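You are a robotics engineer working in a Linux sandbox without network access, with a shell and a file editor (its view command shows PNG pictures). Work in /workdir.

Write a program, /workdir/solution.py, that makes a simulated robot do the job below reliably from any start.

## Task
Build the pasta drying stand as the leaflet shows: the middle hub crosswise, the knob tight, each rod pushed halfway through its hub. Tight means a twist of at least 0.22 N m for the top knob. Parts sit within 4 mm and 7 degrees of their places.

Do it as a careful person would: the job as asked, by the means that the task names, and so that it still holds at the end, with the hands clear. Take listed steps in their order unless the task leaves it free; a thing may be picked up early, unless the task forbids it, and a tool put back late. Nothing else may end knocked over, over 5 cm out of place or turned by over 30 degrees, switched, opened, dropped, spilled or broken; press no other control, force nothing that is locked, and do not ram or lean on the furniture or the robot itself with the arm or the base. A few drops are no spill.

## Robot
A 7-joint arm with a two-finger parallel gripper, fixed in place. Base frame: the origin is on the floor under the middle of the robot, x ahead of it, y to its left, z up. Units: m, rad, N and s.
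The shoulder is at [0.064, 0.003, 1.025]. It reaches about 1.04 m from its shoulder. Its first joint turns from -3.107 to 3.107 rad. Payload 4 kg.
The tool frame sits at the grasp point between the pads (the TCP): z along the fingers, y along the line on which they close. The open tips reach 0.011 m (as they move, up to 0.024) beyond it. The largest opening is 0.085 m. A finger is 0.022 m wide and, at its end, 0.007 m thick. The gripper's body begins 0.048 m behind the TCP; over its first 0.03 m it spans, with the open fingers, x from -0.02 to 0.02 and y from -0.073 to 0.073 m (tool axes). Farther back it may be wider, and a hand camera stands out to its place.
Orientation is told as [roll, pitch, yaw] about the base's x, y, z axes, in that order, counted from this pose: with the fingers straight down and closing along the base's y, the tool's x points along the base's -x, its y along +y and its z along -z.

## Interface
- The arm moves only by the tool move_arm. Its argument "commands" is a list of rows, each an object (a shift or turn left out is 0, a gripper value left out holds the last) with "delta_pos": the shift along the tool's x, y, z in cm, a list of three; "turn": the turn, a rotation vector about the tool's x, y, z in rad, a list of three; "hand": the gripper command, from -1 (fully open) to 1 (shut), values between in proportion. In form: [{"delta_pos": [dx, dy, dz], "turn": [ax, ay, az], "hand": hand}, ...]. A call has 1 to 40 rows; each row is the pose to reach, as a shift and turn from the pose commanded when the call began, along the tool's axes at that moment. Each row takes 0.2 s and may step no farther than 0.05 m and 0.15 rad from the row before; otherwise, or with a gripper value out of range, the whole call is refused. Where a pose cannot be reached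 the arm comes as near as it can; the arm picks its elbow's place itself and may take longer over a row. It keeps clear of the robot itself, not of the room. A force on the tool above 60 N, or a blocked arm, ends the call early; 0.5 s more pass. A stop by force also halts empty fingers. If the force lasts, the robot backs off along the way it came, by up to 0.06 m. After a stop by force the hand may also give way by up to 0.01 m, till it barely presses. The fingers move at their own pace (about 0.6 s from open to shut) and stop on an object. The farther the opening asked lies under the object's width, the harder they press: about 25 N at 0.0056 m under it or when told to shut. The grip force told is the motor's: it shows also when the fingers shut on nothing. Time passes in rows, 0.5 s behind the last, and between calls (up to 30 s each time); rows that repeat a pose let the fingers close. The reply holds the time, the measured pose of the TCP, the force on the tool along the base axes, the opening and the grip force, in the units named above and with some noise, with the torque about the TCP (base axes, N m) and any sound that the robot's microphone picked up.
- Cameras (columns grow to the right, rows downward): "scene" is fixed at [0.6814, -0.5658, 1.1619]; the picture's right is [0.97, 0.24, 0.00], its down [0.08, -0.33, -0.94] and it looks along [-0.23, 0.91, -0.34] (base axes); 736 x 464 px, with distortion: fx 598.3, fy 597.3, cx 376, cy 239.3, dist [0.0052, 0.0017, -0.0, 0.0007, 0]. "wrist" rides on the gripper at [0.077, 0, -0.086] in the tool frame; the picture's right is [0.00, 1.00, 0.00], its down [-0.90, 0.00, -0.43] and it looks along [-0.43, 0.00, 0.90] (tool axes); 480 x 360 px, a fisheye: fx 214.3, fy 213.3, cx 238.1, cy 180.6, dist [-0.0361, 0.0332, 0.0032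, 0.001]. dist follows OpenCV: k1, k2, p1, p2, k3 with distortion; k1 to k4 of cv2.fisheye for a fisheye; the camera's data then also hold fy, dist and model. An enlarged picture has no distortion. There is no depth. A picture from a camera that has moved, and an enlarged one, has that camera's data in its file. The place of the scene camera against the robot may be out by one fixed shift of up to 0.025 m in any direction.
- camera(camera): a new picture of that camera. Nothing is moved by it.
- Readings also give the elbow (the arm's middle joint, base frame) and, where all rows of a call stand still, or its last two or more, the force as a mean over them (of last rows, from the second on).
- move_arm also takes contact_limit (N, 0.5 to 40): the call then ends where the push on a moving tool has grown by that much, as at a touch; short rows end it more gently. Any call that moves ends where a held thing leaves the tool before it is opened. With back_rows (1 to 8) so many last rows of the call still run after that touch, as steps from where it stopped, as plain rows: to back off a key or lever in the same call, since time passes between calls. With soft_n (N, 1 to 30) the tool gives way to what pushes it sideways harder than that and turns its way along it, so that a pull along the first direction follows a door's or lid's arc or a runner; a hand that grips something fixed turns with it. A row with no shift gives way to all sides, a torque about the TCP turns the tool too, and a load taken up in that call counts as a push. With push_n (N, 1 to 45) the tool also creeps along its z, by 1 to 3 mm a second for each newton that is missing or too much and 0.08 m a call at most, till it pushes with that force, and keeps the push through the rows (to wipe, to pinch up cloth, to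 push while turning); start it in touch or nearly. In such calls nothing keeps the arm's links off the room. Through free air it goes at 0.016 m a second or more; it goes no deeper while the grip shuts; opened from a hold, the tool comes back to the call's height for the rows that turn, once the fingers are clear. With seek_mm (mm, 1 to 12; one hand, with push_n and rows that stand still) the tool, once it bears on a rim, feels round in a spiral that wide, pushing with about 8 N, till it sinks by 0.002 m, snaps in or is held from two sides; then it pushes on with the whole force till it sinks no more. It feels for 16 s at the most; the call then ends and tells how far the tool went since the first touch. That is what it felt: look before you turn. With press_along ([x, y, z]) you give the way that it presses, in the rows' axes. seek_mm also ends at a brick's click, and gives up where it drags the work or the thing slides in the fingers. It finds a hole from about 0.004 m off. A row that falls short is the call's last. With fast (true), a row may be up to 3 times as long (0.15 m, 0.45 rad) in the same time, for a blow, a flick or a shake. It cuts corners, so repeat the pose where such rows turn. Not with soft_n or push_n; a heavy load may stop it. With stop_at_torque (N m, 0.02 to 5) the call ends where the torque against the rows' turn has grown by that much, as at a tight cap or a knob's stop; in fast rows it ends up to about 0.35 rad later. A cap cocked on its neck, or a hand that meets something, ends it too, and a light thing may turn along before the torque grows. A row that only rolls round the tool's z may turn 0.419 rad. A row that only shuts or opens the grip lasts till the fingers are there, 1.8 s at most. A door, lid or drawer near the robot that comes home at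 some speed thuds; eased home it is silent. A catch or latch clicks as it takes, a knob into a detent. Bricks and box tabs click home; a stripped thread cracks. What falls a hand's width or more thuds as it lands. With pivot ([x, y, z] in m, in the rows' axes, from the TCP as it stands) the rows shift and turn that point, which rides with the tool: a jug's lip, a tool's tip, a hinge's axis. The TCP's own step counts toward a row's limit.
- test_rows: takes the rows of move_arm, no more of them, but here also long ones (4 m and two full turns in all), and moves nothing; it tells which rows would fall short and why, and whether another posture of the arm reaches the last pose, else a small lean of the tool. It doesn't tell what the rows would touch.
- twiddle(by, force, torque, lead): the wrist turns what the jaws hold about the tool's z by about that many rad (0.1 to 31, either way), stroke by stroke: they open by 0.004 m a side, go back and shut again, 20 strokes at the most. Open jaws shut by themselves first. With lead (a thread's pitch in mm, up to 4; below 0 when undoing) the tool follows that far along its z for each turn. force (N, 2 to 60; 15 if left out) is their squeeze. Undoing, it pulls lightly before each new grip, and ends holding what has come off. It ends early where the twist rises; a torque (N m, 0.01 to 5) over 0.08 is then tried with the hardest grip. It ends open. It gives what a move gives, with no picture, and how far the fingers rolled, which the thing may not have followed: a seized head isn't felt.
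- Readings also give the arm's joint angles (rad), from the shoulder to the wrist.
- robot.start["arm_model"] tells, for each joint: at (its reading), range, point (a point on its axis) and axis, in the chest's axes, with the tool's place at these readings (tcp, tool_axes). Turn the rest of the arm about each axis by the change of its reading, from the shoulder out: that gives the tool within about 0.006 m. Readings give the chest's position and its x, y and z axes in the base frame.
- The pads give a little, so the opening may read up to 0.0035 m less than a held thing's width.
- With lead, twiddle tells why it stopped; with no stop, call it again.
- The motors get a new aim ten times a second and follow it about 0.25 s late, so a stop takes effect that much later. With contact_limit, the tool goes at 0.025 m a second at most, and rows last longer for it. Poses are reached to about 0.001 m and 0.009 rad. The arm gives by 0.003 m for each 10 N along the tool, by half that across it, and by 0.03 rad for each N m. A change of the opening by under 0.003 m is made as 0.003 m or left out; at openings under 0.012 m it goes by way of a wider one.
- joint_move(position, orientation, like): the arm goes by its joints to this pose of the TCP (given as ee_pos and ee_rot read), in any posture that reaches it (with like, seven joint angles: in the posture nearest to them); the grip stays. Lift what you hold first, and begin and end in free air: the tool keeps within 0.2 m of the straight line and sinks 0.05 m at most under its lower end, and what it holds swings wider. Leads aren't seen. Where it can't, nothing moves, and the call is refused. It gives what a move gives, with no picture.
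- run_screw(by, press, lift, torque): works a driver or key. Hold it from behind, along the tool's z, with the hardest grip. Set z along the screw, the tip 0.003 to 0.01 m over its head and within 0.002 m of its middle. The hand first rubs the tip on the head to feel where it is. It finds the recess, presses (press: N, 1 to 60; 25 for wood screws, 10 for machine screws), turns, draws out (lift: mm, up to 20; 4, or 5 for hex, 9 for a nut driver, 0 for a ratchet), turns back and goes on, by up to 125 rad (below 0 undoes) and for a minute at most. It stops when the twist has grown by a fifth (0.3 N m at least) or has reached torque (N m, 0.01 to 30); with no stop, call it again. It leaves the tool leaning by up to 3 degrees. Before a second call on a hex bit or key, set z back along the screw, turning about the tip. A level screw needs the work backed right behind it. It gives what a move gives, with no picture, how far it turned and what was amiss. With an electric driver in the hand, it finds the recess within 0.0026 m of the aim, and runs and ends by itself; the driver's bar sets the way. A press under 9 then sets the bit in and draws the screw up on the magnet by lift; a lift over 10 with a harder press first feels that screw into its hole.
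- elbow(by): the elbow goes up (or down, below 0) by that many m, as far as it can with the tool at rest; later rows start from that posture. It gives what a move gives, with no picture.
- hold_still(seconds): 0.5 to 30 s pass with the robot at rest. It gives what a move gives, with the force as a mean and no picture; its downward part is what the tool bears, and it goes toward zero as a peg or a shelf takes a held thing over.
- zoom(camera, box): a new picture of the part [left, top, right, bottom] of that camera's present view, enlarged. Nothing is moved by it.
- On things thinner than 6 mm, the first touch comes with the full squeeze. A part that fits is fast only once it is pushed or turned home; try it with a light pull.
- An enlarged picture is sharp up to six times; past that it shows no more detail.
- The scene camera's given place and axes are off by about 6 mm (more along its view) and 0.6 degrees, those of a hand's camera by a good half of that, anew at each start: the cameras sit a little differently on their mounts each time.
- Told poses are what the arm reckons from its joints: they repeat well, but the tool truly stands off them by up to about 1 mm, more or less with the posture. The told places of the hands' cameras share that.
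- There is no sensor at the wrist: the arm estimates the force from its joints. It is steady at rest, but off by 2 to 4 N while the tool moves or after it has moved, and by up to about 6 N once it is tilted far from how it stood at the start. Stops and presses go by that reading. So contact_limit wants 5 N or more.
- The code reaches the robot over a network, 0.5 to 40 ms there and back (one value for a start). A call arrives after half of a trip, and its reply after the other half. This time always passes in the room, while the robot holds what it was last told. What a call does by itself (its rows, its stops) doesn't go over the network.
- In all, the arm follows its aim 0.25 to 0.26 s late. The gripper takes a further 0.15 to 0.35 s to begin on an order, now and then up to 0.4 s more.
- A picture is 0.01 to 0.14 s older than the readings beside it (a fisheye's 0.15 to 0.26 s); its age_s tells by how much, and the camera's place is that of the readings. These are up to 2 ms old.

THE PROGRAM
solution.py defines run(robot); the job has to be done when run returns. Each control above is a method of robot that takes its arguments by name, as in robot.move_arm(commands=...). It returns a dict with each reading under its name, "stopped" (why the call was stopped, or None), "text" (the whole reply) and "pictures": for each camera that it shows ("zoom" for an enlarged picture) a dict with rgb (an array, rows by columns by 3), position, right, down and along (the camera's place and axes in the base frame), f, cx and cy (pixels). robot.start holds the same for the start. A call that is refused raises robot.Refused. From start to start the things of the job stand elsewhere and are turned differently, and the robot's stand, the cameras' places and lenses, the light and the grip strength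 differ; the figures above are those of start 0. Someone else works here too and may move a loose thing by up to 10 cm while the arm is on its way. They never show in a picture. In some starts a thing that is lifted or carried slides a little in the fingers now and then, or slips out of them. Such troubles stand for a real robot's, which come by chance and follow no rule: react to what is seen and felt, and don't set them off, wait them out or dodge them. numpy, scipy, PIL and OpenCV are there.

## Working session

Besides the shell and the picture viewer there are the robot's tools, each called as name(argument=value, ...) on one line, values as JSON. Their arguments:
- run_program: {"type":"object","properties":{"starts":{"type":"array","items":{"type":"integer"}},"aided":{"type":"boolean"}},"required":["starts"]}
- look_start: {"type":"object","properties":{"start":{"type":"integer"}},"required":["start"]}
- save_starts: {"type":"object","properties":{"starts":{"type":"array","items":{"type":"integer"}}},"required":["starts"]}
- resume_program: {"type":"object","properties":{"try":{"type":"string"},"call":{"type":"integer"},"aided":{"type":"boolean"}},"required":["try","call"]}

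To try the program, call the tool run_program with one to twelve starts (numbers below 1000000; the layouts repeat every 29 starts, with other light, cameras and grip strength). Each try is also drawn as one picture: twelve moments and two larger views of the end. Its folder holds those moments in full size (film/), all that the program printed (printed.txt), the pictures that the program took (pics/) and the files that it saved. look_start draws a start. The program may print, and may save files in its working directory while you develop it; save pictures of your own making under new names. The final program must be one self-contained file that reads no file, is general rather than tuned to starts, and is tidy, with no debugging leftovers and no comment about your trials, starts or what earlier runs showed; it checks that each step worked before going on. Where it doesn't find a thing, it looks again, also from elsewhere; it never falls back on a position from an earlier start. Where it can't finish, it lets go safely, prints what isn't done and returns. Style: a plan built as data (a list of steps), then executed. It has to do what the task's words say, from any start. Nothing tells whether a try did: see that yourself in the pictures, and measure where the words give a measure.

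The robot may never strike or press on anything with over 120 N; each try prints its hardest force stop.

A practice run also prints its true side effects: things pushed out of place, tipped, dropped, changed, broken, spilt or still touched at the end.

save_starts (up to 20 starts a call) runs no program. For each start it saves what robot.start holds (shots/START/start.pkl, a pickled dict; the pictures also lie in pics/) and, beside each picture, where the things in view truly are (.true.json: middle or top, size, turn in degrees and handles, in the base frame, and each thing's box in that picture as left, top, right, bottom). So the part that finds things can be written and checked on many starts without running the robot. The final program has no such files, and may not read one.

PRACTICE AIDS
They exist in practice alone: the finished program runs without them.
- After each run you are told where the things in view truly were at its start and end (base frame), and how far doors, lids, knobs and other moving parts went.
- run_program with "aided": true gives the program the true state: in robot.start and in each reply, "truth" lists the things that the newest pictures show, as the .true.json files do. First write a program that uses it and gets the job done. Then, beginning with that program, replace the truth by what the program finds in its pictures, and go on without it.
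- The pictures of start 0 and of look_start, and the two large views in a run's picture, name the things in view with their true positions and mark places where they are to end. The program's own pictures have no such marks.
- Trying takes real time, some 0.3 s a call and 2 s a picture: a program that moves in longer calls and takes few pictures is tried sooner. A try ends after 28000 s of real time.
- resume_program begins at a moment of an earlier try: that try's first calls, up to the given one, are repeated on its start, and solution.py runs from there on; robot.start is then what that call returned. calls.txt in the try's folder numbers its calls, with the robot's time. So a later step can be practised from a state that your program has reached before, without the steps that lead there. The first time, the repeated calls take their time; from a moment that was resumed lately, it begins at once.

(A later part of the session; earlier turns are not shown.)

```bash
cd /workdir && cat src/g_room.py src/h_scout.py
```

```text
# ---------------------------------------------------------------- camera and room

HOVER = 0.055
SLACK = 0.014
COUNT = {"collar": 3, "hub": 3, "knob": 1, "rod": 6}
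Grasp = namedtuple("Grasp", "cost part pose hold width opening")
Way = namedtuple("Way", "cost place poses")


class Trouble(Exception):
    """Something did not work out; the step can be tried again."""


class Unclear(Trouble):
    def __str__(self):
        return "the held part is not to be made out"


class NoWay(Trouble):
    def __str__(self):
        return "there is no clear way"


class StandMoved(Trouble):
    def __str__(self):
        return "the stand is not where it was"


class Camera:
    """Takes pictures with the hand camera, once the arm is at rest."""

    name = "wrist"

    def __init__(self, robot, arm):
        picture = robot.start["pictures"][self.name]
        axes = Rotation.from_matrix(np.c_[picture["right"], picture["down"], picture["along"]])
        self.robot, self.arm, self.first, self.lens = robot, arm, picture, Lens(picture)
        self.mount = inverse(arm.place) @ frame(picture["position"], axes.as_matrix())

    def wide(self):
        self.arm.rest()
        picture = self.robot.camera(camera=self.name)["pictures"][self.name]
        return View(picture, self.arm.place, self.mount, self.arm.width)

    def close_up(self, points, margin):
        """An enlarged view of these points and a margin (m) around them."""
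        self.arm.rest()
        local = placed(inverse(self.arm.place @ self.mount), np.atleast_2d(points))
        pixels, spare = self.lens.pixels(local), margin * self.lens.focal / norm(local)[:, None]
        low = np.clip((pixels - spare).min(0), 0, self.lens.size)
        high = np.clip((pixels + spare).max(0), 0, self.lens.size)
        half = np.maximum((high - low) / 2, self.lens.size.min() / 10).astype(int)
        middle = np.clip((low + high) / 2, half, self.lens.size - half).astype(int)
        box = np.r_[middle - half, middle + half].tolist()
        picture = self.robot.zoom(camera=self.name, box=box)["pictures"]["zoom"]
        return View(picture, self.arm.place, self.mount, self.arm.width)

    def shows(self, points, others=()):
        """Which of the points a picture from here would show."""
        return View(self.first, self.arm.place, self.mount, self.arm.width).shows(points, others)

    def rod_in_view(self, rod, others=()):
        """The points along a rod that a picture from here would show, or else its middle."""
        points = rod.points_along(ALONG_ROD)
        seen = self.shows(points, others)
        return points[seen] if seen.any() else rod.position[None]

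    def pose_for(self, target, distance, heading, lean, above=0.0):
        """The tool pose that shows a target at a distance, an angle above the picture's middle."""
        pose = np.array([0, 0, 0, heading, 0, lean])
        place = tool_frame(pose) @ self.mount
        sight = np.cos(above) * place[:3, 2] - np.sin(above) * place[:3, 1]
        return self.arm.unwound(shifted(pose, target - distance * sight - place[:3, 3]))


class SceneCamera(Camera):
    """The fixed camera, which sees from the side what the hand camera sees only from above."""

    name, is_calibrated = "scene", False

    @property
    def mount(self):
        return inverse(self.arm.place) @ self.place

    @mount.setter
    def mount(self, mount):
        self.place = self.arm.place @ mount


class Room:
    """Where everything is, and how the hand gets about between it."""

    def __init__(self, arm):
        self.arm = arm
        self.foot = self.board = self.leaflet = None
        self.tops = []                      # the board and the table
        self.fixtures = [Thing("robot", frame(arm.shoulder))]
        self.loose, self.stack, self.rods = [], [], {}
        self.rack = []                      # where the rods lay at first
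        self.held = self.hold = None        # the part in the hand, and its place in the tool frame

    @property
    def load(self):
        return self.held and (self.held.kind, self.hold)

    def in_sight(self, *but):
        """Everything that may hide something else."""
        if self.held:
            self.held.place = self.arm.place @ self.hold
        things = [self.foot, self.leaflet, self.held, *self.loose, *self.stack, *self.rods.values()]
        return [thing for thing in things if thing and thing not in but]

    def obstacles(self, *but):
        return self.in_sight(self.held, *but) + self.fixtures

    def missing(self, kind):
        """How many parts of a kind are nowhere known."""
        return COUNT[kind] - sum(thing.kind == kind for thing in self.in_sight())

    def forget(self, part):
        self.loose = [thing for thing in self.loose if thing is not part]
        self.rods = {hole: rod for hole, rod in self.rods.items() if rod is not part}

    def is_over_board(self, thing):
        """Whether it is over the board, and well off the strips of table along its sides."""
        offset = np.abs(placed(inverse(self.board.place), thing.position)[:2])
        return (offset < BOARD[:2] / 2 - [0, 0.05]).all()

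    def is_astray(self, part):
        """Whether it is a rod in none of the rack's slots, or another part right at the foot."""
        if part.kind != "rod":
            return norm((part.position - self.foot.position)[:2]) < 0.105
        points = part.points_along([-0.07, 0.07])
        return min((Thing("rod", slot).distance(points).max() for slot in self.rack), default=0) > 0

    def is_covered(self, part):
        """Whether a rod is in the way of lifting the part."""
        middles, radii = part_balls(part.kind)
        above = placed(part.place, middles)[:, None] + np.outer(np.arange(1, 6) * 0.008, Z)
        return any(thing.distance(above).min() < radii[0] - 0.002
                   for thing in self.in_sight(part) if thing.kind == "rod")

    def may_lie(self, rod, doubt):
        """Whether a rod has room at its place near the board, give or take a doubt (m)."""
        points = rod.points_along(ALONG_ROD[1:-1])
        gap = min(thing.distance(points).min() for thing in self.in_sight() + [self.board])
        table = self.board.position[2] - BOARD[2]
        return (self.board.distance(points).min() < 0.25
                and min(gap, rod.position[2] - table) > SIZE["rod"][0] / 2 - doubt)

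    def settle(self, rod):
        """Lays a rod that is nearly flat on a top onto it."""
        for height in np.add(self.rest_heights(rod.position), SIZE["rod"][0] / 2):
            if np.abs(rod.points_along(ROD_ENDS)[:, 2] - height).max() < 0.004:
                rod.place = rod_frame([*rod.position[:2], height], rod.axis * (X + Y))

    def rest_heights(self, spot):
        """The heights of the tops that a part near a spot may rest on."""
        level, heights = self.foot.position[2], []
        if self.board.distance(spot * [1, 1, 0] + level * Z) < 0.03:
            heights.append(level)
        if (np.abs(placed(inverse(self.board.place), spot)[:2]) > BOARD[:2] / 2 - 0.04).any():
            heights.append(level - BOARD[2])
        if norm((spot - self.foot.position)[:2]) < 0.1:
            heights.append(level + DISC_TOP)
        if any(Thing("rod", slot).distance(spot) < 0.02 for slot in self.rack):
            heights.append(level + RACK_HEIGHT + SIZE["rod"][0] / 2)
        return heights

    def move_stand(self, place):
        """Notes that the foot, with all that it carries, is at a new place."""
        change = place @ inverse(self.foot.place)
        for thing in [self.foot, *self.stack, *self.rods.values()]:
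            thing.place = change @ thing.place

    def clearance(self, poses, width, things, load=None):
        """The gap between things and the arm at each pose; load is a kind and its hold."""
        frames = tool_frame(np.atleast_2d(poses))
        middles, radii = hand_balls(width)
        if load:
            load_middles, load_radii = part_balls(load[0])
            middles, radii = np.r_[middles, placed(load[1], load_middles)], np.r_[radii, load_radii]
        points = middles @ frames[:, :3, :3].transpose(0, 2, 1) + frames[:, None, :3, 3]
        _, elbow, wrist = self.arm.posture(frames)
        points = np.concatenate([points, np.linspace(wrist, elbow, 6, axis=1)], axis=1)
        radii = np.r_[radii, np.full(6, 0.055)]
        gaps = [(thing.distance(points) - radii).min(1) for thing in things]
        return np.min(gaps, axis=0) if gaps else np.full(len(frames), np.inf)

    def gap(self):
        """The room that there is now around the arm and what it holds."""
        return self.clearance(self.arm.pose, self.arm.width, self.obstacles() + self.tops, self.load)[0]

    def detours(self, start, goal):
        """Lists of poses to pass on the way, the shortest first."""
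        top = self.foot.position[2] + STUD_TOP
        ways = [[]]
        for height in np.arange(min(start[2], goal[2]) + 0.02, top + 0.15, 0.035):
            first, last = (np.r_[pose[:2], max(pose[2], height), pose[3:]] for pose in (start, goal))
            ways += [[first], [last], [first, last]]
            for heading, radius in itertools.product(np.arange(10) * np.pi / 5, (0.16, 0.24)):
                for share in (0, 0.5, 1):
                    turn = start[3:] + share * (goal[3:] - start[3:])
                    aside = np.r_[self.foot.position[:2] + radius * toward(heading)[:2], height, turn]
                    ways += [[aside], [first, aside, last]]
        return sorted(ways, key=lambda way: norm(np.diff([start, *way, goal], axis=0)[:, :3]).sum())

    def route(self, goal):
        """Poses that lead the hand, and what it holds, clear of everything to a goal."""
        start, things, load = self.arm.pose, self.obstacles() + self.tops, self.load
        ends = self.clearance([start, goal], self.arm.width, things, load)
        least_ease = min(0, *self.arm.ease([start, goal]))
        for (margin, strain), way in itertools.product(((0.02, 0.02), (0.006, 0.02), (0.006, 0.5)),
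                                                       self.detours(start, goal)):
            for step, turn in ((0.08, 0.5), (0.012, 0.06)):
                path = along_path([start, *way, goal], step, turn)
                gone = norm(path[:, None, :3] - np.array([start, goal])[:, :3])
                near_ends = np.maximum(ends - 0.003 + 0.1 * gone, np.minimum(ends, 0.003) - 0.0005)
                needed = np.minimum(margin, near_ends.min(1))
                if (self.arm.ease(path) < least_ease - strain).any() or (
                        self.clearance(path, self.arm.width, things, load) < needed).any():
                    break
            else:
                return [*way, goal]
        raise NoWay

    def grasps(self, part, leans, depths, offsets=(0,), rolls=(0,)):
        """The free ways to take a part; the first lean, depth and offset are the best.

        The part's middle, or a point of a rod an offset from it along the hand's heading, comes
        to lie a depth beyond the TCP. In its hold, a rod points ahead, and a block points up.
        Rods near the foot cost less, as the rods in the stand will soon hang over them.
        """
        if part.kind in ("knob", "rod") and abs(part.axis[2]) > 0.9:
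            sides = [(toward(heading), SIZE[part.kind][0]) for heading in np.arange(6) * np.pi / 6]
        elif part.kind in ("knob", "rod"):
            sides = [(unit(np.cross(part.axis, Z)), SIZE[part.kind][0])]
        else:
            sides = [side for side in zip(part.place[:3, :3].T, SIZE[part.kind]) if abs(side[0][2]) < 0.6]
        others = self.obstacles(part)
        later = 30 * norm(part.position - self.foot.position) * (part.kind == "rod")
        for (across, width), sign in itertools.product(sides, (1, -1)):
            heading, slope = heading_of(sign * across) + QUARTER, -np.arcsin(sign * across[2])
            flip = part.axis @ {"rod": toward(heading), "knob": part.axis}.get(part.kind, Z) < 0
            place = part.place @ frame(turn=flip * np.pi * X)
            ahead = place[:3, 2] * (part.kind == "rod")
            for lean, offset, depth, roll in itertools.product(leans, offsets, depths, rolls):
                turn = np.array([0, 0, 0, heading, slope + roll, lean + np.arcsin(ahead[2])])
                pose = self.arm.unwound(backed(shifted(turn, part.position + offset * ahead), depth))
                floor = self.clearance(pose, width, self.tops)[0]
                if floor < (0.003 if depth < depths[-1] else 0.0008):
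                    continue
                approach = along_path([backed(pose, HOVER), pose], 0.012)
                ease = self.arm.ease(approach).min()
                for spare in (0.018, 0.009) if ease > 0 else ():
                    opening = min(width + spare, 0.085)
                    room = self.clearance(approach, opening, others).min()
                    if room > 0.002:
                        cost = (2 * abs(lean - leans[0]) + 3 * abs(roll) + 40 * abs(depth - depths[0]) + 15 * width
                                + 10 * abs(offset - offsets[0]) - 60 * min(room, spare / 2)
                                + 2 * max(0.2 - ease, 0) + self.arm.effort(pose) + later)
                        hold = inverse(tool_frame(pose)) @ place
                        yield Grasp(cost, part, pose, hold, width, opening)
                        break

    def strain(self, poses, grasp):
        """A cost for the joints and the hand coming near their bounds; infinite beyond them."""
        ease = self.arm.ease(poses).min()
        things = self.obstacles(grasp.part) + self.tops
        room = ease > 0 and self.clearance(poses, grasp.opening, things).min()
        return 2 * max(0.2 - ease, 0) + 30 * max(0.012 - room, 0) if room > 0.002 else np.inf

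    def free_spots(self, but):
        """Points on the board with room around them, at several distances from the robot."""
        spots = grid(BOARD[0] / 2, 0.02)
        spots = placed(self.board.place, spots[(np.abs(spots[:, :2]) < BOARD[:2] / 2 - 0.04).all(1)])
        room = np.min([thing.distance(spots + 0.015 * Z) for thing in self.obstacles(but)], axis=0)
        far = norm((spots - self.arm.shoulder)[:, :2])
        return [spots[np.argmin(np.abs(far - wanted) - 2 * np.minimum(room, 0.09))]
                for wanted in (0.48, 0.57, 0.66)]


# ---------------------------------------------------------------- finding things

WORK_HEIGHT = 0.85
LOOKING_DOWN = 0.44
DRIFT = 0.35
CALIBRATION = [(0.6, 0), (0, 0), (0.25, -2.1), (0.25, 0), (0.25, 2.1)]  # leans and wrist turns


class Scout:
    """Moves about and looks, to keep the things of the room where they truly are."""

    def __init__(self, robot):
        self.robot, self.arm = robot, Arm(robot)
        self.camera, self.scene = Camera(robot, self.arm), SceneCamera(robot, self.arm)
        self.room = Room(self.arm)

    def mind_grip(self):
        """Raises Trouble if the held part has left the hand, which then opens."""
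        arm, room = self.arm, self.room
        has_left = "left the tool" in (arm.stopped or "")
        if arm.stopped:
            arm.rest()
        if room.held and (has_left or arm.width < SIZE[room.held.kind].min() - 0.005):
            arm.open_to(np.abs(room.hold[1, :3]) @ SIZE[room.held.kind] + SLACK)
            room.held = None
            raise Trouble("the part slipped out of the fingers")

    def right_elbow(self):
        """Sets the elbow, which drifts aside as the tool moves, back on top."""
        arm = self.arm
        if DRIFT < arm.drift < QUARTER and abs(arm.joints[1]) > 0.2:
            arm.read(self.robot.elbow(by=0.3))
        if arm.drift > DRIFT and self.room.gap() > 0.01 + 0.04 * min(arm.drift, 1.5) ** 2:
            arm.swing(arm.pose)

    def go(self, pose):
        arm = self.arm
        self.mind_grip()
        for goal in along_path([arm.pose, *self.room.route(pose)], 0.16, 1.2)[1:]:
            self.right_elbow()
            arrived = arm.follow([goal])
            self.mind_grip()
            if not arrived or norm(arm.pose[:3] - goal[:3]) > 0.006:
                arm.barred.append(goal)
                raise Trouble("the hand did not get where it should")

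    def sights(self, target, distance, slant, but=()):
        """Goes to one place after another that shows a target, at a slant from straight down."""
        arm, room, tried = self.arm, self.room, []
        poses = np.array([
            self.camera.pose_for(target, far * distance, heading, lean, slant + LOOKING_DOWN - lean)
            for far, heading, lean in itertools.product(
                (1, 1.3, 1.7), arm.pose[3] + np.arange(16) * np.pi / 8, (0.2, LOOKING_DOWN, 0.75))
            if -0.15 < slant + LOOKING_DOWN - lean < 0.62])
        eyes = (tool_frame(poses) @ self.camera.mount)[:, :3, 3]
        gaps = room.clearance(poses, arm.width, room.obstacles() + room.tops, room.load)
        free = (arm.ease(poses) > 0.05) & (gaps > 0.02)
        costs = [arm.effort(pose) + 6 * norm(eye - target) for pose, eye in zip(poses, eyes)]
        for index in np.argsort(costs):
            if (free[index] and all(abs(wrap(poses[index, 3] - heading)) > 0.9 for heading in tried)
                    and not any(thing.hides(target[None], eyes[index], 0.01)[0]
                                for thing in room.in_sight(room.held, *but))):
                tried.append(poses[index, 3])
                with contextlib.suppress(NoWay):
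                    self.go(poses[index])
                    yield

    def overlook(self, azimuth):
        """Goes high up, from where the camera looks straight down on the work."""
        arm = self.arm
        pose = np.r_[arm.shoulder + 0.36 * toward(azimuth) + 0.125 * Z, azimuth, 0, LOOKING_DOWN]
        if self.room.tops:
            self.go(pose)
        else:
            arm.shift(max(pose[2] - arm.pose[2], 0) * Z)
        if not arm.swing(pose):
            arm.follow([pose])

    def spot_foot(self):
        """Looks round for the foot, first where the scene camera looks."""
        eye, along = self.scene.place[:3, 3], self.scene.place[:3, 2]
        azimuth = self.arm.azimuth(eye + along * (WORK_HEIGHT - eye[2]) / min(along[2], -0.1))
        for turn in (0, 0.6, -0.6, 1.2, -1.2, 1.8, -1.8):
            self.overlook(azimuth + turn)
            view = self.camera.wide()
            foot, score = best_fit(spot_feet(view), view, [0.01, 0.01, 0.02, 0, 0, 0], reach=0.01)
            if score > 0.45:
                foot, score = best_fit(foot.spins(), self.camera.close_up(foot.position + 0.1 * Z, 0.13),
                                       [0.01, 0.01, 0.02, 0, 0, 0.1], reach=0.01)
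            if score > 0.45:
                return foot, view
        raise Trouble("the foot is not to be seen")

    def calibrate(self):
        """Measures the foot, and with it the camera's place on the hand, from several sides."""
        arm, camera, foot = self.arm, self.camera, self.room.foot
        views = []
        for lean, turn in CALIBRATION:
            aimed = np.r_[foot.position + STUD_TOP * Z, arm.azimuth(foot.position), 0, lean]
            pose = arm.pose_of(tool_frame(aimed) @ frame(-0.06 * Z, turn * Z))
            if arm.ease(pose)[0] > 0:
                self.go(pose)
                views.append(camera.close_up(foot.position + 0.04 * Z, 0.13))
        if len(views) < 2:
            raise Trouble("the foot is out of reach")
        adjust = partial(fit, foot, views, [0.01, 0.01, 0.01, 0, 0, 0.1],
                         mount_spread=[0.004] * 3 + [0.007] * 3)
        adjust(reach=0.015)
        foot.place = best_fit(foot.spins(), views[0], [0.002, 0.002, 0.002, 0, 0, 0.1])[0].place
        adjust(reach=0.008)
        score = adjust(reach=0.002)
        if score < 0.75:
            raise Trouble("the foot's outline does not fit")
        camera.mount = views[0].mount

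    def calibrate_scene(self):
        """Measures the scene camera's place by the foot and the parts around it."""
        scene, room = self.scene, self.room
        view = scene.close_up(room.foot.corners, 0.05)
        for seen in likeliest([room.foot], view, grid(0.048, 0.003, view.place[:3, :2].T)):
            view.mount = inverse(view.tool) @ frame(room.foot.position - seen.position) @ view.place
        adjust = partial(fit, room.foot, view, STILL, room.in_sight(),
                         mount_spread=[0.015] * 3 + [0.01] * 3)
        adjust(reach=0.006)
        if adjust(reach=0.003, landmarks=room.loose + room.stack) > 0.65:
            scene.mount, scene.is_calibrated = view.mount, True

    def find_stand(self):
        """Finds the foot, the board that it stands on and the leaflet."""
        room = self.room
        room.foot, view = self.spot_foot()
        room.leaflet = spot_leaflet(view, room.foot)[0]
        self.calibrate()
        view.mount = self.camera.mount
        for _ in itertools.chain([None], self.sights(room.foot.position, 0.5, 0.2, [room.foot])):
            view = view or self.camera.wide()
            leaflet, score = spot_leaflet(view, room.foot)
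            room.leaflet = leaflet if score > 0.5 else None
            room.board, score = spot_board(view, room.foot, room.in_sight())
            if score > 0.5:
                room.tops = [room.board, Thing("table", room.board.place)]
                return
            view = None
        raise Trouble("the board is not to be seen")

    def scan(self):
        """Adds the missing parts that are to be seen from here to the loose ones."""
        room, camera = self.room, self.camera
        view, level = camera.wide(), room.foot.position[2]
        for colour, kinds in (("red", ("hub", "knob")), ("pale", ("collar",))):
            alike = [thing for thing in room.in_sight() if thing.solids[0].colour in (colour, "pale")
                     and (colour == "pale" or thing is not room.foot)]
            spots = spot_blobs(view, colour, level + 0.022, alike)
            for spot in [spot for spot in spots if room.board.distance(spot) < 0.2][:10]:
                wanted = [kind for kind in kinds if room.missing(kind)]
                if wanted and all(thing.distance(spot) > 0.008 for thing in room.loose + room.stack
                                  if thing.kind != "rod"):
                    part, score = identify(camera.close_up(spot, 0.06), wanted, spot,
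                                           room.rest_heights(spot), room.in_sight())
                    if score > 0.7:
                        room.loose.append(part)
        if room.missing("rod"):
            self.scan_rack(view)
        if room.missing("rod") and room.rack:
            self.scan_strays(view)

    def scan_rack(self, view):
        room = self.room
        for rod in spot_rods(view, room.foot.position[2] + RACK_HEIGHT, room.in_sight()):
            if (room.missing("rod") and room.is_over_board(rod) and self.measure_rod(rod, 5) > 0.85
                    and room.may_lie(rod, 0.003) and not room.is_astray(rod)):
                room.loose.append(rod)

    def scan_strays(self, view):
        """Finds rods that lie anyhow: each is guessed from here, then measured from other sides."""
        room, camera, others = self.room, self.camera, self.room.in_sight()
        heights = room.foot.position[2] + np.array([0.012, 0.07, 0.13, 0.19])
        choose = partial(best_fit, spread=[0.02] * 3 + [0.15] * 3, others=others)
        suspects = []
        for stripe in [rod for height in heights[::2] for rod in spot_rods(view, height, others)[:4]]:
            near = camera.close_up(camera.rod_in_view(stripe), 0.06)
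            rod = choose(lookalikes(stripe, view.eye, heights), near)[0]
            rod, score = choose(rod.slides(0.006, 12), near)
            if score > 0.7 and room.may_lie(rod, 0.015) and shows_end(rod, near, others):
                suspects.append((score, rod, [near]))
        for _, rod, views in sorted(suspects, key=lambda suspect: -suspect[0]):
            for _ in itertools.islice(self.sights(rod.position, 0.35, 0.4), 2):
                views.append(camera.close_up(camera.rod_in_view(rod), 0.03))
                rod, score = choose(rod.slides(0.006, 3), views, reach=0.008)
            if len(views) > 1 and score > 0.7 and room.may_lie(rod, 0.004):
                room.settle(rod)
                room.loose.append(rod)
                return

    def search(self, kinds):
        """Looks from one place after another, till all parts of these kinds are known."""
        arm, room = self.arm, self.room
        lengthwise = [placed(room.board.place, [x, y, 0]) for y in (0, 0.2, -0.2) for x in (-0.25, 0, 0.25)]
        nearest = sorted(lengthwise[:3], key=lambda spot: norm(spot - arm.pose[:3]))
        tours = [self.sights(spot, 0.42, 0, room.in_sight()) for spot in nearest + lengthwise[3:]]
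        for tour in tours + tours[:3]:
            if not any(map(room.missing, kinds)):
                return
            for _ in itertools.islice(tour, 1):
                self.scan()

    def measure_rod(self, rod, slides=0):
        """Fits a rod of known height to what the camera sees of it; gives the score."""
        view = self.camera.close_up(self.camera.rod_in_view(rod), 0.02 + 0.006 * slides)
        choose = partial(best_fit, views=view, spread=[0, 0.005, 0.01, 0.03, 0, 0],
                         others=self.room.in_sight(rod), axes=rod.place[:3, :3], reach=0.005)
        best = choose([rod.moved(aside * rod.place[:3, 1], yaw * Z)
                       for aside in (-0.006, 0, 0.006) for yaw in (-0.025, 0, 0.025)])[0]
        best, score = choose(best.slides(0.006, slides))
        rod.place = best.place
        return score

    def measure_end(self, rod):
        """Slides a rod along itself till its nearest end in view fits; tells whether one does."""
        others = self.room.in_sight(rod)
        ends = [end for end in rod.points_along(ROD_ENDS)
                if self.camera.shows(end + np.outer([-0.015, 0, 0.015], rod.axis), others).all()]
        if not ends:
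            return False
        view = self.camera.close_up(min(ends, key=lambda end: norm(end - self.arm.pose[:3])), 0.025)
        best, score = best_fit(rod.slides(0.004, 4), view, [0.0005, 0.003, 0.003, 0, 0, 0], others,
                               axes=rod.place[:3, :3], reach=0.003)
        if score > 0.7:
            rod.place = rod.moved(rod.axis * ((best.position - rod.position) @ rod.axis)).place
        return score > 0.7

    def look_again(self, part):
        """Measures a loose part anew; forgets it, and looks round, if it is no longer there."""
        room = self.room
        is_loose = part in room.loose
        if part.kind == "rod":
            found = self.measure_rod(part) > 0.7
            if found:
                self.measure_end(part)
        else:
            view = self.camera.close_up(part.position, 0.06)
            found = fit(part, view, [0.003, 0.003, 0.001, 0, 0, 0.1], room.in_sight(part)) > 0.78
            if not found:
                other, score = identify(view, [part.kind], part.position,
                                        room.rest_heights(part.position), room.in_sight(part))
                found = score > 0.68
                part.place = other.place if found else part.place
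        if not found:
            room.forget(part)
        if not found and is_loose:
            self.scan()
            self.search([part.kind])
        return found

    def measure_stand(self):
        """Corrects the stand's place by a look at the top of its post."""
        room = self.room
        foot, view = room.foot.moved(), self.camera.close_up(room.foot.position + POST_TOP * Z, 0.02)
        score = fit(foot, view, [0.002, 0.002, 0, 0, 0, 0.05], room.in_sight(room.foot), reach=0.003)
        if score < 0.6:
            raise StandMoved
        room.move_stand(foot.place)

    def find_stand_again(self):
        """Looks from above for the foot, and for its heading at the highest hub or else the post."""
        room, camera = self.room, self.camera
        mark = [room.foot, *(part for part in room.stack if part.kind == "hub")][-1]
        for _ in itertools.islice(self.sights(room.foot.position, 0.45, 0, room.in_sight()), 4):
            view, others = camera.wide(), [room.held] if room.held else []
            foot, score = best_fit(likeliest([room.foot], view, grid(0.13, 0.005), others), view,
                                   [0.01, 0.01, 0, 0, 0, 0], others, reach=0.01)
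            if score > 0.4:
                room.move_stand(foot.place)
                found, score = best_fit([mark.moved(turn=yaw * Z) for yaw in np.arange(-4, 5) * 0.17],
                                        camera.close_up(mark.corners, 0.02),
                                        [0.003, 0.003, 0, 0, 0, 0.1], room.in_sight(mark))
                if score > 0.55:
                    return room.move_stand(found.place @ inverse(mark.place) @ room.foot.place)
```

```bash
cd /workdir && cat src/i_hand.py src/j_job.py
```

```text
# ---------------------------------------------------------------- handling parts

DEPTHS = (0.012, 0.016, 0.020, 0.024)
MANNERS = {"collar": dict(leans=(0.35, 0.5, 0.2), depths=DEPTHS),
           "hub": dict(leans=(0.35, 0.5, 0.2), depths=DEPTHS),
           "knob": dict(leans=(0, 0.15, 0.35), depths=(0.010, 0.014, 0.018)),
           "rod": dict(leans=(0.44, 0.6, 0.28), depths=(0.012, 0.014), offsets=(0.02,))}
ANY_MANNER = dict.fromkeys(SIZE, dict(leans=(0, 0.18, -0.18, 0.35, -0.35, 0.5, -0.5, 0.6, 0.7, -0.7, 0.87, -0.87),
                                      depths=(0.004, 0.008, *DEPTHS)))
ANY_MANNER["rod"] = dict(leans=(0, 0.18, 0.44), depths=(0.008, 0.012, 0.016, 0.019, 0.0205),
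                         offsets=(0, 0.03, -0.03, 0.055, -0.055, 0.09, -0.09, 0.12, -0.12))
IN_GRIP = np.array([0.003, 0.0015, 0.003, 0.005, 0.08, 0.005])


class Hand(Scout):
    """Takes parts and lets them go. A function ways(grasp) tells where a part so held can go."""

    def choose(self, parts, manner, ways):
        """The best grasp, of any of the parts, that leaves a way to go on; or None."""
        grasps = [grasp for part in parts for grasp in self.room.grasps(part, **manner)
                  if part not in self.room.loose or not self.room.is_covered(part)]
        best, least = None, np.inf
        for grasp in sorted(grasps, key=lambda grasp: grasp.cost):
            if grasp.cost < least:
                cost = grasp.cost + min((way.cost for way in ways(grasp)), default=np.inf)
                if cost < least:
                    best, least = grasp, cost
        return best

    def open_ways(self, ways):
        """The ways that the held part can go, the best first."""
        arm, room = self.arm, self.room
        grasp = Grasp(0, room.held, arm.pose, room.hold, arm.width, arm.width + SLACK)
        return sorted((way for way in ways(grasp) if way.cost < np.inf),
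                      key=lambda way: way.cost + arm.effort(way.poses[0]) / 2)

    def best_way(self, ways):
        return next(iter(self.open_ways(ways)), None)

    def feel(self, shift, limit=6, step=0.003):
        """Shifts the tool slowly; tells whether it met nothing."""
        free = self.arm.shift(shift, step, contact_limit=limit)
        self.mind_grip()
        return free

    def close_on(self, grasp):
        """Goes down from the hover onto a part and grips it."""
        arm, room = self.arm, self.room
        arm.follow([grasp.pose], 0.006, contact_limit=8)
        if norm(arm.pose[:3] - grasp.pose[:3]) < 0.003:
            arm.open_to(0)
            if -0.005 < arm.width - grasp.width < 0.003:
                miss = inverse(arm.place) @ tool_frame(grasp.pose)
                room.forget(grasp.part)
                room.held = grasp.part
                room.hold = frame(miss[:3, 3] * (X + Z), turn_of(miss) * Y) @ grasp.hold
                return
            arm.open_to(grasp.opening)
        arm.follow([backed(arm.pose, HOVER)])
        if grasp.part in room.loose:
            room.forget(grasp.part)
        raise Trouble("the fingers did not close on the part")

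    def grip(self, parts, manner, ways):
        """Grips one of the parts that parts() lists, after a look from just above it.

        Tells whether any of them can be gripped in this manner.
        """
        arm, seen = self.arm, None
        for _ in range(10):
            grasp = seen and self.choose([seen], manner, ways) or self.choose(parts(), manner, ways)
            if not grasp:
                return False
            hover = backed(grasp.pose, HOVER)
            is_near = grasp.part is seen and arm.effort(hover) < 0.06
            if abs(arm.width - grasp.opening) > 0.003:
                arm.open_to(grasp.opening)
            self.go(hover)
            if is_near:
                self.close_on(grasp)
                return True
            seen = grasp.part if self.look_again(grasp.part) else None
        raise Trouble("the part keeps moving")

    def lift(self):
        """Lifts the held part: off the post, or straight up, or else back along the fingers."""
        arm, room = self.arm, self.room
        offset = placed(arm.place, room.hold[:3, 3]) - room.foot.position
        is_on_post = norm(offset[:2]) < 0.008
        goal = shifted(arm.pose, (STUD_TOP + 0.025 - offset[2] if is_on_post else 0.045) * Z)
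        gaps = room.clearance([(arm.pose + goal) / 2, goal], arm.width, room.obstacles(), room.load)
        arm.follow([goal if is_on_post or gaps.min() > 0.005 else backed(arm.pose, HOVER)], 0.02)
        self.mind_grip()

    def measure_hold(self):
        """Measures how the part lies in the fingers."""
        arm, room = self.arm, self.room
        arm.rest()
        self.mind_grip()
        others, part, axes = room.in_sight(room.held), room.held, arm.place[:3, :3]
        view = self.camera.close_up(part.corners, 0.014)
        slid = [part.moved(shift, pitch * axes[:, 1]) for pitch in (0, -0.25, 0.25)
                for shift in grid(0.006, 0.006, axes.T[::2])]
        scores = np.array([fit(guess, view, IN_GRIP, others, axes) for guess in slid])
        doubts = [10 * norm(guess.position - part.position)
                  + 0.2 * norm(turn_of(guess.place @ inverse(part.place))) for guess in slid]
        best = np.argmax(scores - doubts)
        self.note_hold(slid[best], scores[best])

    def measure_rod_hold(self, hub=None):
        """Measures how a rod lies in the fingers; a hub near its tip corrects the scene camera."""
        arm, room = self.arm, self.room
        arm.rest()
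        self.mind_grip()
        others, rod, axes = room.in_sight(room.held), room.held, arm.place[:3, :3]
        choose = partial(best_fit, spread=IN_GRIP * [1, 1, 1, 1, 0.4, 1], others=others, axes=axes)
        views = [self.camera.close_up(self.camera.rod_in_view(rod), 0.02)]
        if self.scene.is_calibrated:
            side = self.scene.close_up(np.vstack([rod.corners, (hub or rod).corners]), 0.025)
            if hub and fit(hub, side, STILL, room.in_sight(), reach=0.003,
                           mount_spread=[0.001] * 3 + [0] * 3) < 0.6:
                side.mount = self.scene.mount
            tipped = [rod.moved(depth * axes[:, 2], pitch * axes[:, 1])
                      for depth in np.arange(-1, 3) * 0.006 for pitch in np.arange(-8, 9) * 0.05]
            best, score = choose(tipped, side)
            if score > 0.55:
                rod, views = best, views + [side]
        self.note_hold(*choose(rod.slides(0.005, 5), views))

    def note_hold(self, part, score):
        if score < 0.55:
            raise Unclear
        self.room.hold = inverse(self.arm.place) @ part.place

    def release(self, away=HOVER):
        """Opens the fingers a little and draws them back; gives the part, where it was let go."""
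        arm, room = self.arm, self.room
        part, room.held = room.held, None
        part.place = arm.place @ room.hold
        arm.open_to(arm.width + SLACK)
        arm.follow([backed(arm.pose, away)], 0.02)
        return part

    def resting_places(self, grasp):
        """The ways to put a part down: best a rod on the rack, and others upright on the board."""
        arm, room, kind, hold = self.arm, self.room, grasp.part.kind, grasp.hold
        places = [slot @ frame(turn=flip * np.pi * X)
                  for slot in room.rack for flip in (0, 1) if kind == "rod"]
        upright = hold[:3, 2] if abs(hold[1, 2]) < 0.7 else hold[:3, 0]
        leans = wrap(np.arctan2(upright[0], -upright[2]) + np.arange(4) * QUARTER)
        for spot, lean, heading in itertools.product(
                room.free_spots(grasp.part), leans[np.abs(leans) < 1.2], np.arange(-2, 3) * np.pi / 4):
            turn = (tool_frame([0, 0, 0, arm.azimuth(spot) + heading, 0, lean]) @ hold)[:3, :3]
            height = np.abs(turn[2]) @ SIZE[kind]
            if height < 0.1:
                places.append(frame(spot + height / 2 * Z, turn))
        for place, drop in itertools.product(places, (0.001, 0.004, 0.012)):
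            pose = shifted(arm.pose_of(place @ inverse(hold)), drop * Z)
            poses = [shifted(pose, 0.03 * Z), pose, backed(pose, HOVER)]
            fitness = {"rod": not room.is_astray(Thing(kind, place)),
                       "knob": place[2, 2]}.get(kind, abs(place[2, 2]))
            cost = 5 * (1 - fitness) + 200 * drop + room.strain(poses, grasp)
            if cost < np.inf and room.clearance(pose, 0, room.in_sight(grasp.part), (kind, hold)) > 0.004:
                yield Way(cost, place, poses)

    def set_down(self, is_handy=bool):
        """Puts the held part down, if possible at a place where is_handy(part) holds."""
        with contextlib.suppress(Unclear):
            self.measure_rod_hold() if self.room.held.kind == "rod" else self.measure_hold()
        ways = self.open_ways(self.resting_places)
        if not ways:
            raise Trouble("there is no place to put the part")
        way = next((way for way in ways if is_handy(Thing(self.room.held.kind, way.place))), ways[0])
        self.go(way.poses[0])
        self.feel(way.poses[1][:3] - self.arm.pose[:3])
        self.room.loose.append(self.release())

    def fetch(self, kind, ways):
        """Gets a part into the hand so that it has a way to go on, turning it over if need be."""
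        room = self.room

        def parts():
            return [part for part in room.loose if part.kind == kind]

        def strays():
            return [part for part in parts() if room.is_astray(part)]

        manners = [(MANNERS[kind], ways), (ANY_MANNER[kind], self.resting_places)]
        for _ in range(4):
            if room.held and room.held.kind == kind and self.best_way(ways):
                return
            if room.held:
                self.set_down(lambda part: self.choose([part], MANNERS[kind], ways))
            self.search([kind])
            if not any(self.grip(some, *manner) for some in (strays, parts) for manner in manners):
                break
            self.lift()
        for part in strays():
            room.forget(part)
        raise Trouble(f"no {kind} can be taken")


# ---------------------------------------------------------------- the job

STACK = ["collar", "hub", "collar", "hub", "collar", "hub", "knob"]
KNOB_LEVEL = len(STACK) - 1
HOLES = [(f"{which} rod of the {name} hub", level, side)
         for name, level in (("lowest", 1), ("middle", 3), ("top", 5))
         for which, side in (("first", 1), ("second", -1))]
KNOB_TORQUE, KNOB_LEAD = 0.35, 1.25
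ROD_PLAY = 0.0012
ROD_RISES = (0, 0.0015, -0.0015, 0.003, -0.003)
ROLLS = (0, 0.18, -0.18, 0.35, -0.35)
STROKE_MANNER = dict(leans=(0.44, 0.6, 0.28, 0.1), depths=(0.008,), rolls=ROLLS,
                     offsets=(-0.11, -0.12, -0.09, -0.07, -0.05, -0.03, -0.01, 0.01))
ASIDE = [(0, 0), (0, 0), (1, 0), (-1, 0), (0, 1), (0, -1)]
TRIES = 12


def seat_height(level):
    heights = [SIZE[kind][2] for kind in STACK[:level + 1]]
    return SOCKET_TOP + sum(heights) - heights[-1] / 2


class Job(Hand):
    """The steps of the plan, each with its check. Every step can be begun anew after a Trouble."""

    def __init__(self, robot):
        super().__init__(robot)
        self.is_tight = False
        self.begun = {}                     # the levels and holes that a part has been brought to

    # ---- getting ready

    def survey(self):
        room = self.room
        if not room.tops:
            self.find_stand()
        self.search(COUNT)
        self.calibrate_scene()
        room.rack = [rod.place.copy() for rod in room.loose if rod.kind == "rod"]
        room.fixtures[1:] = [Thing("rails", place) for place in room.rack]
        if room.rack:
            self.face_foot(min(room.rack, key=lambda place: norm(place[:3, 3] - room.foot.position)))

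    def face_foot(self, slot):
        """Picks the post's face for the lowest hub, so that its rods do not hang over the rack."""
        foot = self.room.foot
        yaw = heading_of(foot.place[:3, 0])
        wanted = heading_of(slot[:3, 2]) + QUARTER
        foot.place = frame(foot.position, (yaw + round((wanted - yaw) / QUARTER) * QUARTER) * Z)

    def is_surveyed(self):
        return self.room.missing(STACK[0]) < COUNT[STACK[0]]

    # ---- collars and hubs

    def seats(self, level, grasp):
        """The ways to bring a part onto the post: a pose to look from, the entry, and the end."""
        arm, room, kind = self.arm, self.room, STACK[level]
        half = SIZE[kind][2] / 2
        if kind == "knob":
            yaws, end = np.arange(12) * np.pi / 6, STUD_TOP - 0.007 + half
        else:
            yaws = QUARTER * (np.arange(4) if kind == "collar" else np.array([0, 2]) + level // 2)
            end = max(seat_height(level) + 0.001, POST_TOP - 0.012 - half)
        for yaw in yaws:
            place = room.foot.place @ frame(end * Z, yaw * Z)
            if (place @ inverse(grasp.hold))[2, 2] > -0.5:
                return
            last = arm.pose_of(place @ inverse(grasp.hold))
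            entry = shifted(last, (STUD_TOP + 0.005 + half - end) * Z)
            poses = [shifted(entry, 0.003 * Z - 0.06 * toward(entry[3])), entry, last]
            if abs(last[4]) < 0.3 and -0.2 < last[5] < 1:
                yield Way(room.strain(poses, grasp), place, poses)

    def put_on_post(self, level):
        """Leads a part over the top of the post; the hand still holds it then."""
        arm, room, kind = self.arm, self.room, STACK[level]
        ways = partial(self.seats, level)
        rim, depth = (STUD_TOP, 0.005) if kind == "knob" else (POST_TOP, 0.008)
        for aside in ASIDE:
            self.fetch(kind, ways)
            self.go(self.best_way(ways).poses[0])
            self.measure_hold()
            self.measure_stand()
            way = self.best_way(ways)
            if not way:
                continue
            self.begun[level] = way.place
            self.go(way.poses[1])
            bottom = placed(room.hold, -SIZE[kind][2] / 2 * Z)
            mouth = placed(room.foot.place, [*np.multiply(aside, 0.0015), rim])
            if self.feel(mouth + 0.004 * Z - placed(arm.place, bottom)):
                arm.aim(bottom, mouth + 0.004 * Z)
                self.feel(-(0.004 + depth) * Z, step=0.002)
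                if placed(arm.place, bottom)[2] < mouth[2] - depth + 0.002:
                    self.feel((way.poses[2][2] - arm.pose[2]) * Z, limit=8, step=0.005)
                    return
            arm.shift((way.poses[1][2] - arm.pose[2]) * Z)
        raise Trouble("the part does not go onto the post")

    def add_to_stack(self, level, away):
        """Leaves a part on the post, unless one was lost just there: that is looked for first."""
        room, kind = self.room, STACK[level]
        if not (level in self.begun and room.missing(kind)):
            self.put_on_post(level)
            self.release(away)
        place = self.begun.pop(level)
        room.stack.append(Thing(kind, frame(room.foot.position + seat_height(level) * Z,
                                            place[:3, :3])))

    def find_on_post(self, part):
        """Looks whether a part hangs above its seat; it then counts as loose again."""
        room = self.room
        room_above = room.foot.position[2] + STUD_TOP + 0.02 - part.position[2]
        guesses = [part.moved(height * Z) for height in np.arange(0.006, room_above, 0.006)]
        view = self.camera.close_up([guesses[0].position, guesses[-1].position], 0.04)
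        found, score = best_fit(guesses, view, [0.002, 0.002, 0.005, 0.1, 0.1, 0.2], room.in_sight())
        if score > 0.7:
            room.loose.append(found)

    def thread(self, level):
        room = self.room
        if len(room.stack) > level and not self.is_seated(level):
            self.find_on_post(room.stack.pop())
        if len(room.stack) == level:
            self.add_to_stack(level, HOVER)

    def is_seated(self, level):
        room, part = self.room, self.room.stack[level]
        for _ in itertools.islice(self.sights(part.position, 0.2, 0.6, room.in_sight()), 3):
            found = part.moved()
            score = fit(found, self.camera.close_up(part.position, 0.045),
                        [0.0015, 0.0015, 0.003, 0.01, 0.01, 0.05], room.in_sight(part))
            if score > 0.6 and norm(found.position - part.position) < 0.003:
                return True
        return False

    # ---- the knob

    def surround_knob(self):
        """Sets the open fingers round the knob, as upright as the arm's reach lets it."""
        arm = self.arm
        point = self.room.stack[KNOB_LEVEL].position + 0.014 * Z
        poses = [np.r_[point, arm.azimuth(point), 0, lean] for lean in np.arange(0, 0.2, 0.01)]
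        pose = next((pose for pose in poses if arm.ease(pose)[0] > -0.05), poses[-1])
        if norm(arm.pose[:3] - point) > 0.015:
            arm.open_to(SIZE["knob"][0] + SLACK)
            self.go(backed(pose, 0.035))
        arm.follow([pose], 0.01)
        arm.aim(0 * Z, point)

    def turn_knob(self):
        """Turns the knob on by some turns, if the fingers find it; notes whether it resists."""
        arm, room = self.arm, self.room
        self.surround_knob()
        arm.open_to(0)
        if arm.width < SIZE["knob"][0] - 0.005:
            room.stack.pop()
            arm.open_to(SIZE["knob"][0] + SLACK)
            arm.shift(0.045 * Z)
            raise Trouble("the knob is not on the post")
        arm.read(self.robot.twiddle(by=31, force=15, torque=KNOB_TORQUE, lead=KNOB_LEAD))
        self.is_tight = "torque" in (arm.stopped or "")

    def screw_knob(self):
        arm = self.arm
        if len(self.room.stack) == KNOB_LEVEL:
            self.add_to_stack(KNOB_LEVEL, 0)
        for _ in range(6):
            self.turn_knob()
            if self.is_tight:
                break
        azimuth = arm.azimuth(arm.pose)
        arm.follow([np.r_[arm.pose[:3], azimuth, 0, 0.05], np.r_[arm.pose[:3] + 0.045 * Z, azimuth, 0, 0.25]])
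        self.overlook(azimuth)

    def is_knob_tight(self):
        return self.is_tight and self.is_seated(KNOB_LEVEL)

    # ---- rods

    def hole(self, level, side):
        return placed(self.room.stack[level].place, side * HOLE_OFFSET * X)

    def entries(self, level, side, grasp):
        """The ways to bring a rod through a hole: a pose to look from, the entry, and the end."""
        arm, room = self.arm, self.room
        hole, hub = self.hole(level, side), room.stack[level]
        for sign, roll in itertools.product((1, -1), ROLLS):
            ahead = sign * hub.place[:3, 1]
            place = rod_frame(hole - SIZE["rod"][2] / 2 * ahead, ahead) @ frame(turn=roll * Z)
            pose = arm.pose_of(place @ inverse(grasp.hold))
            poses = [shifted(pose, depth * ahead + rise * Z)
                     for depth, rise in ((-0.046, 0.075), (-0.036, 0), (0.018, 0))]
            shows_hub = 0.2 < pose[5] < 0.8 and norm(hole - pose[:3]) < 0.145
            if shows_hub and room.clearance(poses, grasp.width, room.obstacles(grasp.part, hub),
                                            ("rod", grasp.hold)).min() > 0.002:
                yield Way(2 * abs(roll) + room.strain(poses, grasp), place, poses)

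    def measure_hub(self, level):
        """The hub of a level as it is seen from here, or None."""
        hub = self.room.stack[level]
        found, score = best_fit([hub.moved(turn=yaw * Z) for yaw in np.arange(-2, 3) * 0.05],
                                self.camera.close_up(hub.corners, 0.01),
                                [0.003, 0.003, 0, 0, 0, 0.05], self.room.in_sight(hub))
        return found if score > 0.5 else None

    def is_hub_still(self, level):
        hub = self.room.stack[level]
        if self.camera.shows(hub.corners).sum() < 4:
            return True
        found = self.measure_hub(level)
        return bool(found) and norm(found.position - hub.position) < 0.003

    def push_rod(self, level, shift):
        """Pushes the held rod along; takes the push back if the rod sticks or the stand gives."""
        before = self.arm.pose[:3]
        has_slid = self.feel(shift, step=0.004) and self.is_hub_still(level)
        if not has_slid:
            self.feel(before - self.arm.pose[:3], limit=10)
        return has_slid

    def rod_in_hole(self, level, side, offset):
        """A rod with its middle at an offset from a hole; it droops if that is outside the hub."""
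        ahead, width = self.room.stack[level].place[:3, 1], SIZE["hub"][1]
        along = offset @ ahead
        inside = np.clip((SIZE["rod"][2] + width) / 2 - abs(along), 0.01, width)
        droop = ROD_PLAY / inside * np.sign(along) * (abs(along) > width / 2)
        borne = np.sign(along) * (width - inside) / 2
        return Thing("rod", rod_frame(self.hole(level, side), ahead) @ frame(borne * Z, droop * Y)
                     @ frame((along - borne) * Z))

    def leave_rod(self, level, side):
        offset = self.release().position - self.hole(level, side)
        self.room.rods[level, side] = self.rod_in_hole(level, side, offset)

    def bring_rod(self, level, side):
        """Brings a rod before its hole, measuring the hub and the hold; gives the way in."""
        ways = partial(self.entries, level, side)
        self.fetch("rod", ways)
        self.go(self.best_way(ways).poses[0])
        hub, found = self.room.stack[level], self.measure_hub(level)
        if not found:
            raise StandMoved
        hub.place = found.place
        for _ in range(2):
            self.measure_rod_hold(hub)
            way = self.best_way(ways)
            if not way:
                raise Trouble("the rod has slid too far in the fingers")
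            self.go(way.poses[1])
        return way

    def start_rod(self, level, side):
        """Leads a rod's tip into its hole, and lets it rest there."""
        arm, room = self.arm, self.room
        for rise in ROD_RISES:
            way = self.bring_rod(level, side)
            tip, ahead = placed(room.hold, ROD_ENDS[1] * Z), way.place[:3, 2]
            arm.aim(tip, self.hole(level, side) - 0.024 * ahead + rise * Z)
            self.begun[level, side] = way.place
            if self.push_rod(level, 0.014 * ahead) and self.push_rod(level, 0.012 * ahead):
                self.push_rod(level, 0.016 * ahead)
                return self.leave_rod(level, side)
            arm.follow([way.poses[1]], 0.005)
        self.set_down()
        raise Trouble("the rod does not go into its hole")

    def find_in_hole(self, level, side):
        """Looks whether a rod that has got lost is in a hole, and how far."""
        room = self.room
        for _ in itertools.islice(self.sights(self.hole(level, side), 0.36, 0.2, room.in_sight()), 2):
            guesses = [self.rod_in_hole(level, side, along * room.stack[level].place[:3, 1])
                       for along in np.arange(-0.155, 0.16, 0.01)]
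            view = self.camera.close_up([guesses[0].position, guesses[-1].position], 0.1)
            rod, score = best_fit(guesses, view, [0.001, 0.001, 0.005, 0.02, 0.02, 0],
                                  room.in_sight(), axes=guesses[0].place[:3, :3])
            if score > 0.7:
                room.rods[level, side] = rod
                return

    def strokes(self, level, side, grasp):
        """The ways to level a rod and push it toward its middle; the longer ones cost less."""
        hole, place = self.hole(level, side), tool_frame(grasp.pose) @ grasp.hold
        ahead = self.room.stack[level].place[:3, 1]
        ahead = ahead * np.sign(ahead @ place[:3, 2])
        along = (place[:3, 3] - hole) @ ahead
        first = self.arm.pose_of(rod_frame(hole + along * ahead, ahead) @ inverse(grasp.hold))
        for share in (1, 0.8, 0.65, 0.5, 0.35):
            last = shifted(first, -share * along * ahead)
            strain = self.room.strain([first, (first + last) / 2, last, backed(last, HOVER)], grasp)
            yield Way((share < 1) + 3 * (1 - share) + strain, place, [first, last])

    def stroke(self, level, side):
        """Grips a rod anew and pushes it on, as far toward its middle as the hand can."""
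        arm, room = self.arm, self.room
        ways = partial(self.strokes, level, side)
        if not self.grip(lambda: [rod for hole, rod in room.rods.items() if hole == (level, side)],
                         STROKE_MANNER, ways):
            raise Trouble("the rod cannot be gripped")
        way = self.best_way(ways)
        if way:
            arm.follow([way.poses[0]])
            for pose in along_path(way.poses, 0.045)[1:]:
                if not self.push_rod(level, pose[:3] - arm.pose[:3]):
                    break
        self.leave_rod(level, side)

    def off_centre(self, level, side):
        rod = self.room.rods[level, side]
        return abs((rod.position - self.hole(level, side)) @ rod.axis)

    def fit_rod(self, level, side):
        room = self.room
        if (level, side) not in room.rods and (level, side) in self.begun and room.missing("rod"):
            self.find_in_hole(level, side)
        if (level, side) not in room.rods:
            self.start_rod(level, side)
        for _ in range(4):
            if self.off_centre(level, side) > 0.002:
                self.stroke(level, side)

    def is_centred(self, level, side):
        """Looks at an end of the rod; a rod that is not to be seen counts as lost."""
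        rod = self.room.rods[level, side]
        ends = sorted(rod.points_along(ROD_ENDS), key=lambda end: norm(end - self.arm.pose[:3]))
        tours = [itertools.islice(self.sights(end, 0.2, 0.35, [rod]), 2) for end in ends]
        is_near = norm(ends[0] - self.arm.pose[:3]) < 0.1
        for _ in itertools.chain([None] * int(is_near), *tours):
            if self.measure_end(rod):
                return self.off_centre(level, side) <= 0.002
        self.room.forget(rod)
        return False

    def fit_rods(self):
        for _, *hole in HOLES:
            self.fit_rod(*hole)

    def are_centred(self):
        return all(self.is_centred(*hole) for _, *hole in HOLES)

    # ---- the end

    def withdraw(self):
        if self.room.held:
            self.set_down()
        if self.room.tops:
            self.overlook(self.arm.azimuth(self.room.foot.position))
        self.arm.open_to(0.085)

    def is_clear(self):
        return self.room.clearance(self.arm.pose, self.arm.width, self.room.obstacles())[0] > 0.03

    def carry_out(self, step):
        """Does a step till its check passes; tells whether it did."""
        has_moved, self.arm.barred = False, []
        for attempt in range(TRIES):
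            try:
                if attempt % 3 == 2 and self.room.held:
                    self.set_down()
                if has_moved:
                    self.find_stand_again()
                    has_moved = False
                step.action(self, *step.arguments)
                if step.check(self, *step.arguments):
                    return True
            except (Trouble, self.robot.Refused) as trouble:
                print(f"{step.what}: {trouble}")
                has_moved |= isinstance(trouble, StandMoved)
        return False


Step = namedtuple("Step", "what action check arguments")
PLAN = [
    Step("find the foot and the parts", Job.survey, Job.is_surveyed, ()),
    Step("put the first collar on the post", Job.thread, Job.is_seated, (0,)),
    Step("put the lowest hub on the post", Job.thread, Job.is_seated, (1,)),
    Step("put the second collar on the post", Job.thread, Job.is_seated, (2,)),
    Step("put the middle hub on the post, crosswise", Job.thread, Job.is_seated, (3,)),
    Step("put the third collar on the post", Job.thread, Job.is_seated, (4,)),
    Step("put the top hub on the post", Job.thread, Job.is_seated, (5,)),
    Step("screw the knob on, tight", Job.screw_knob, Job.is_knob_tight, ()),
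    *[Step(f"push the {name} halfway through", Job.fit_rod, Job.is_centred, hole) for name, *hole in HOLES],
    Step("see that every rod is still halfway through", Job.fit_rods, Job.are_centred, ()),
    Step("draw the hand clear", Job.withdraw, Job.is_clear, ()),
]


def run(robot):
    job = Job(robot)
    for number, step in enumerate(PLAN):
        if not job.carry_out(step):
            job.carry_out(PLAN[-1])
            print("Not done: " + "; ".join(left.what for left in PLAN[number:-1] or PLAN[-1:]))
            return
    print("The stand is built.")
```

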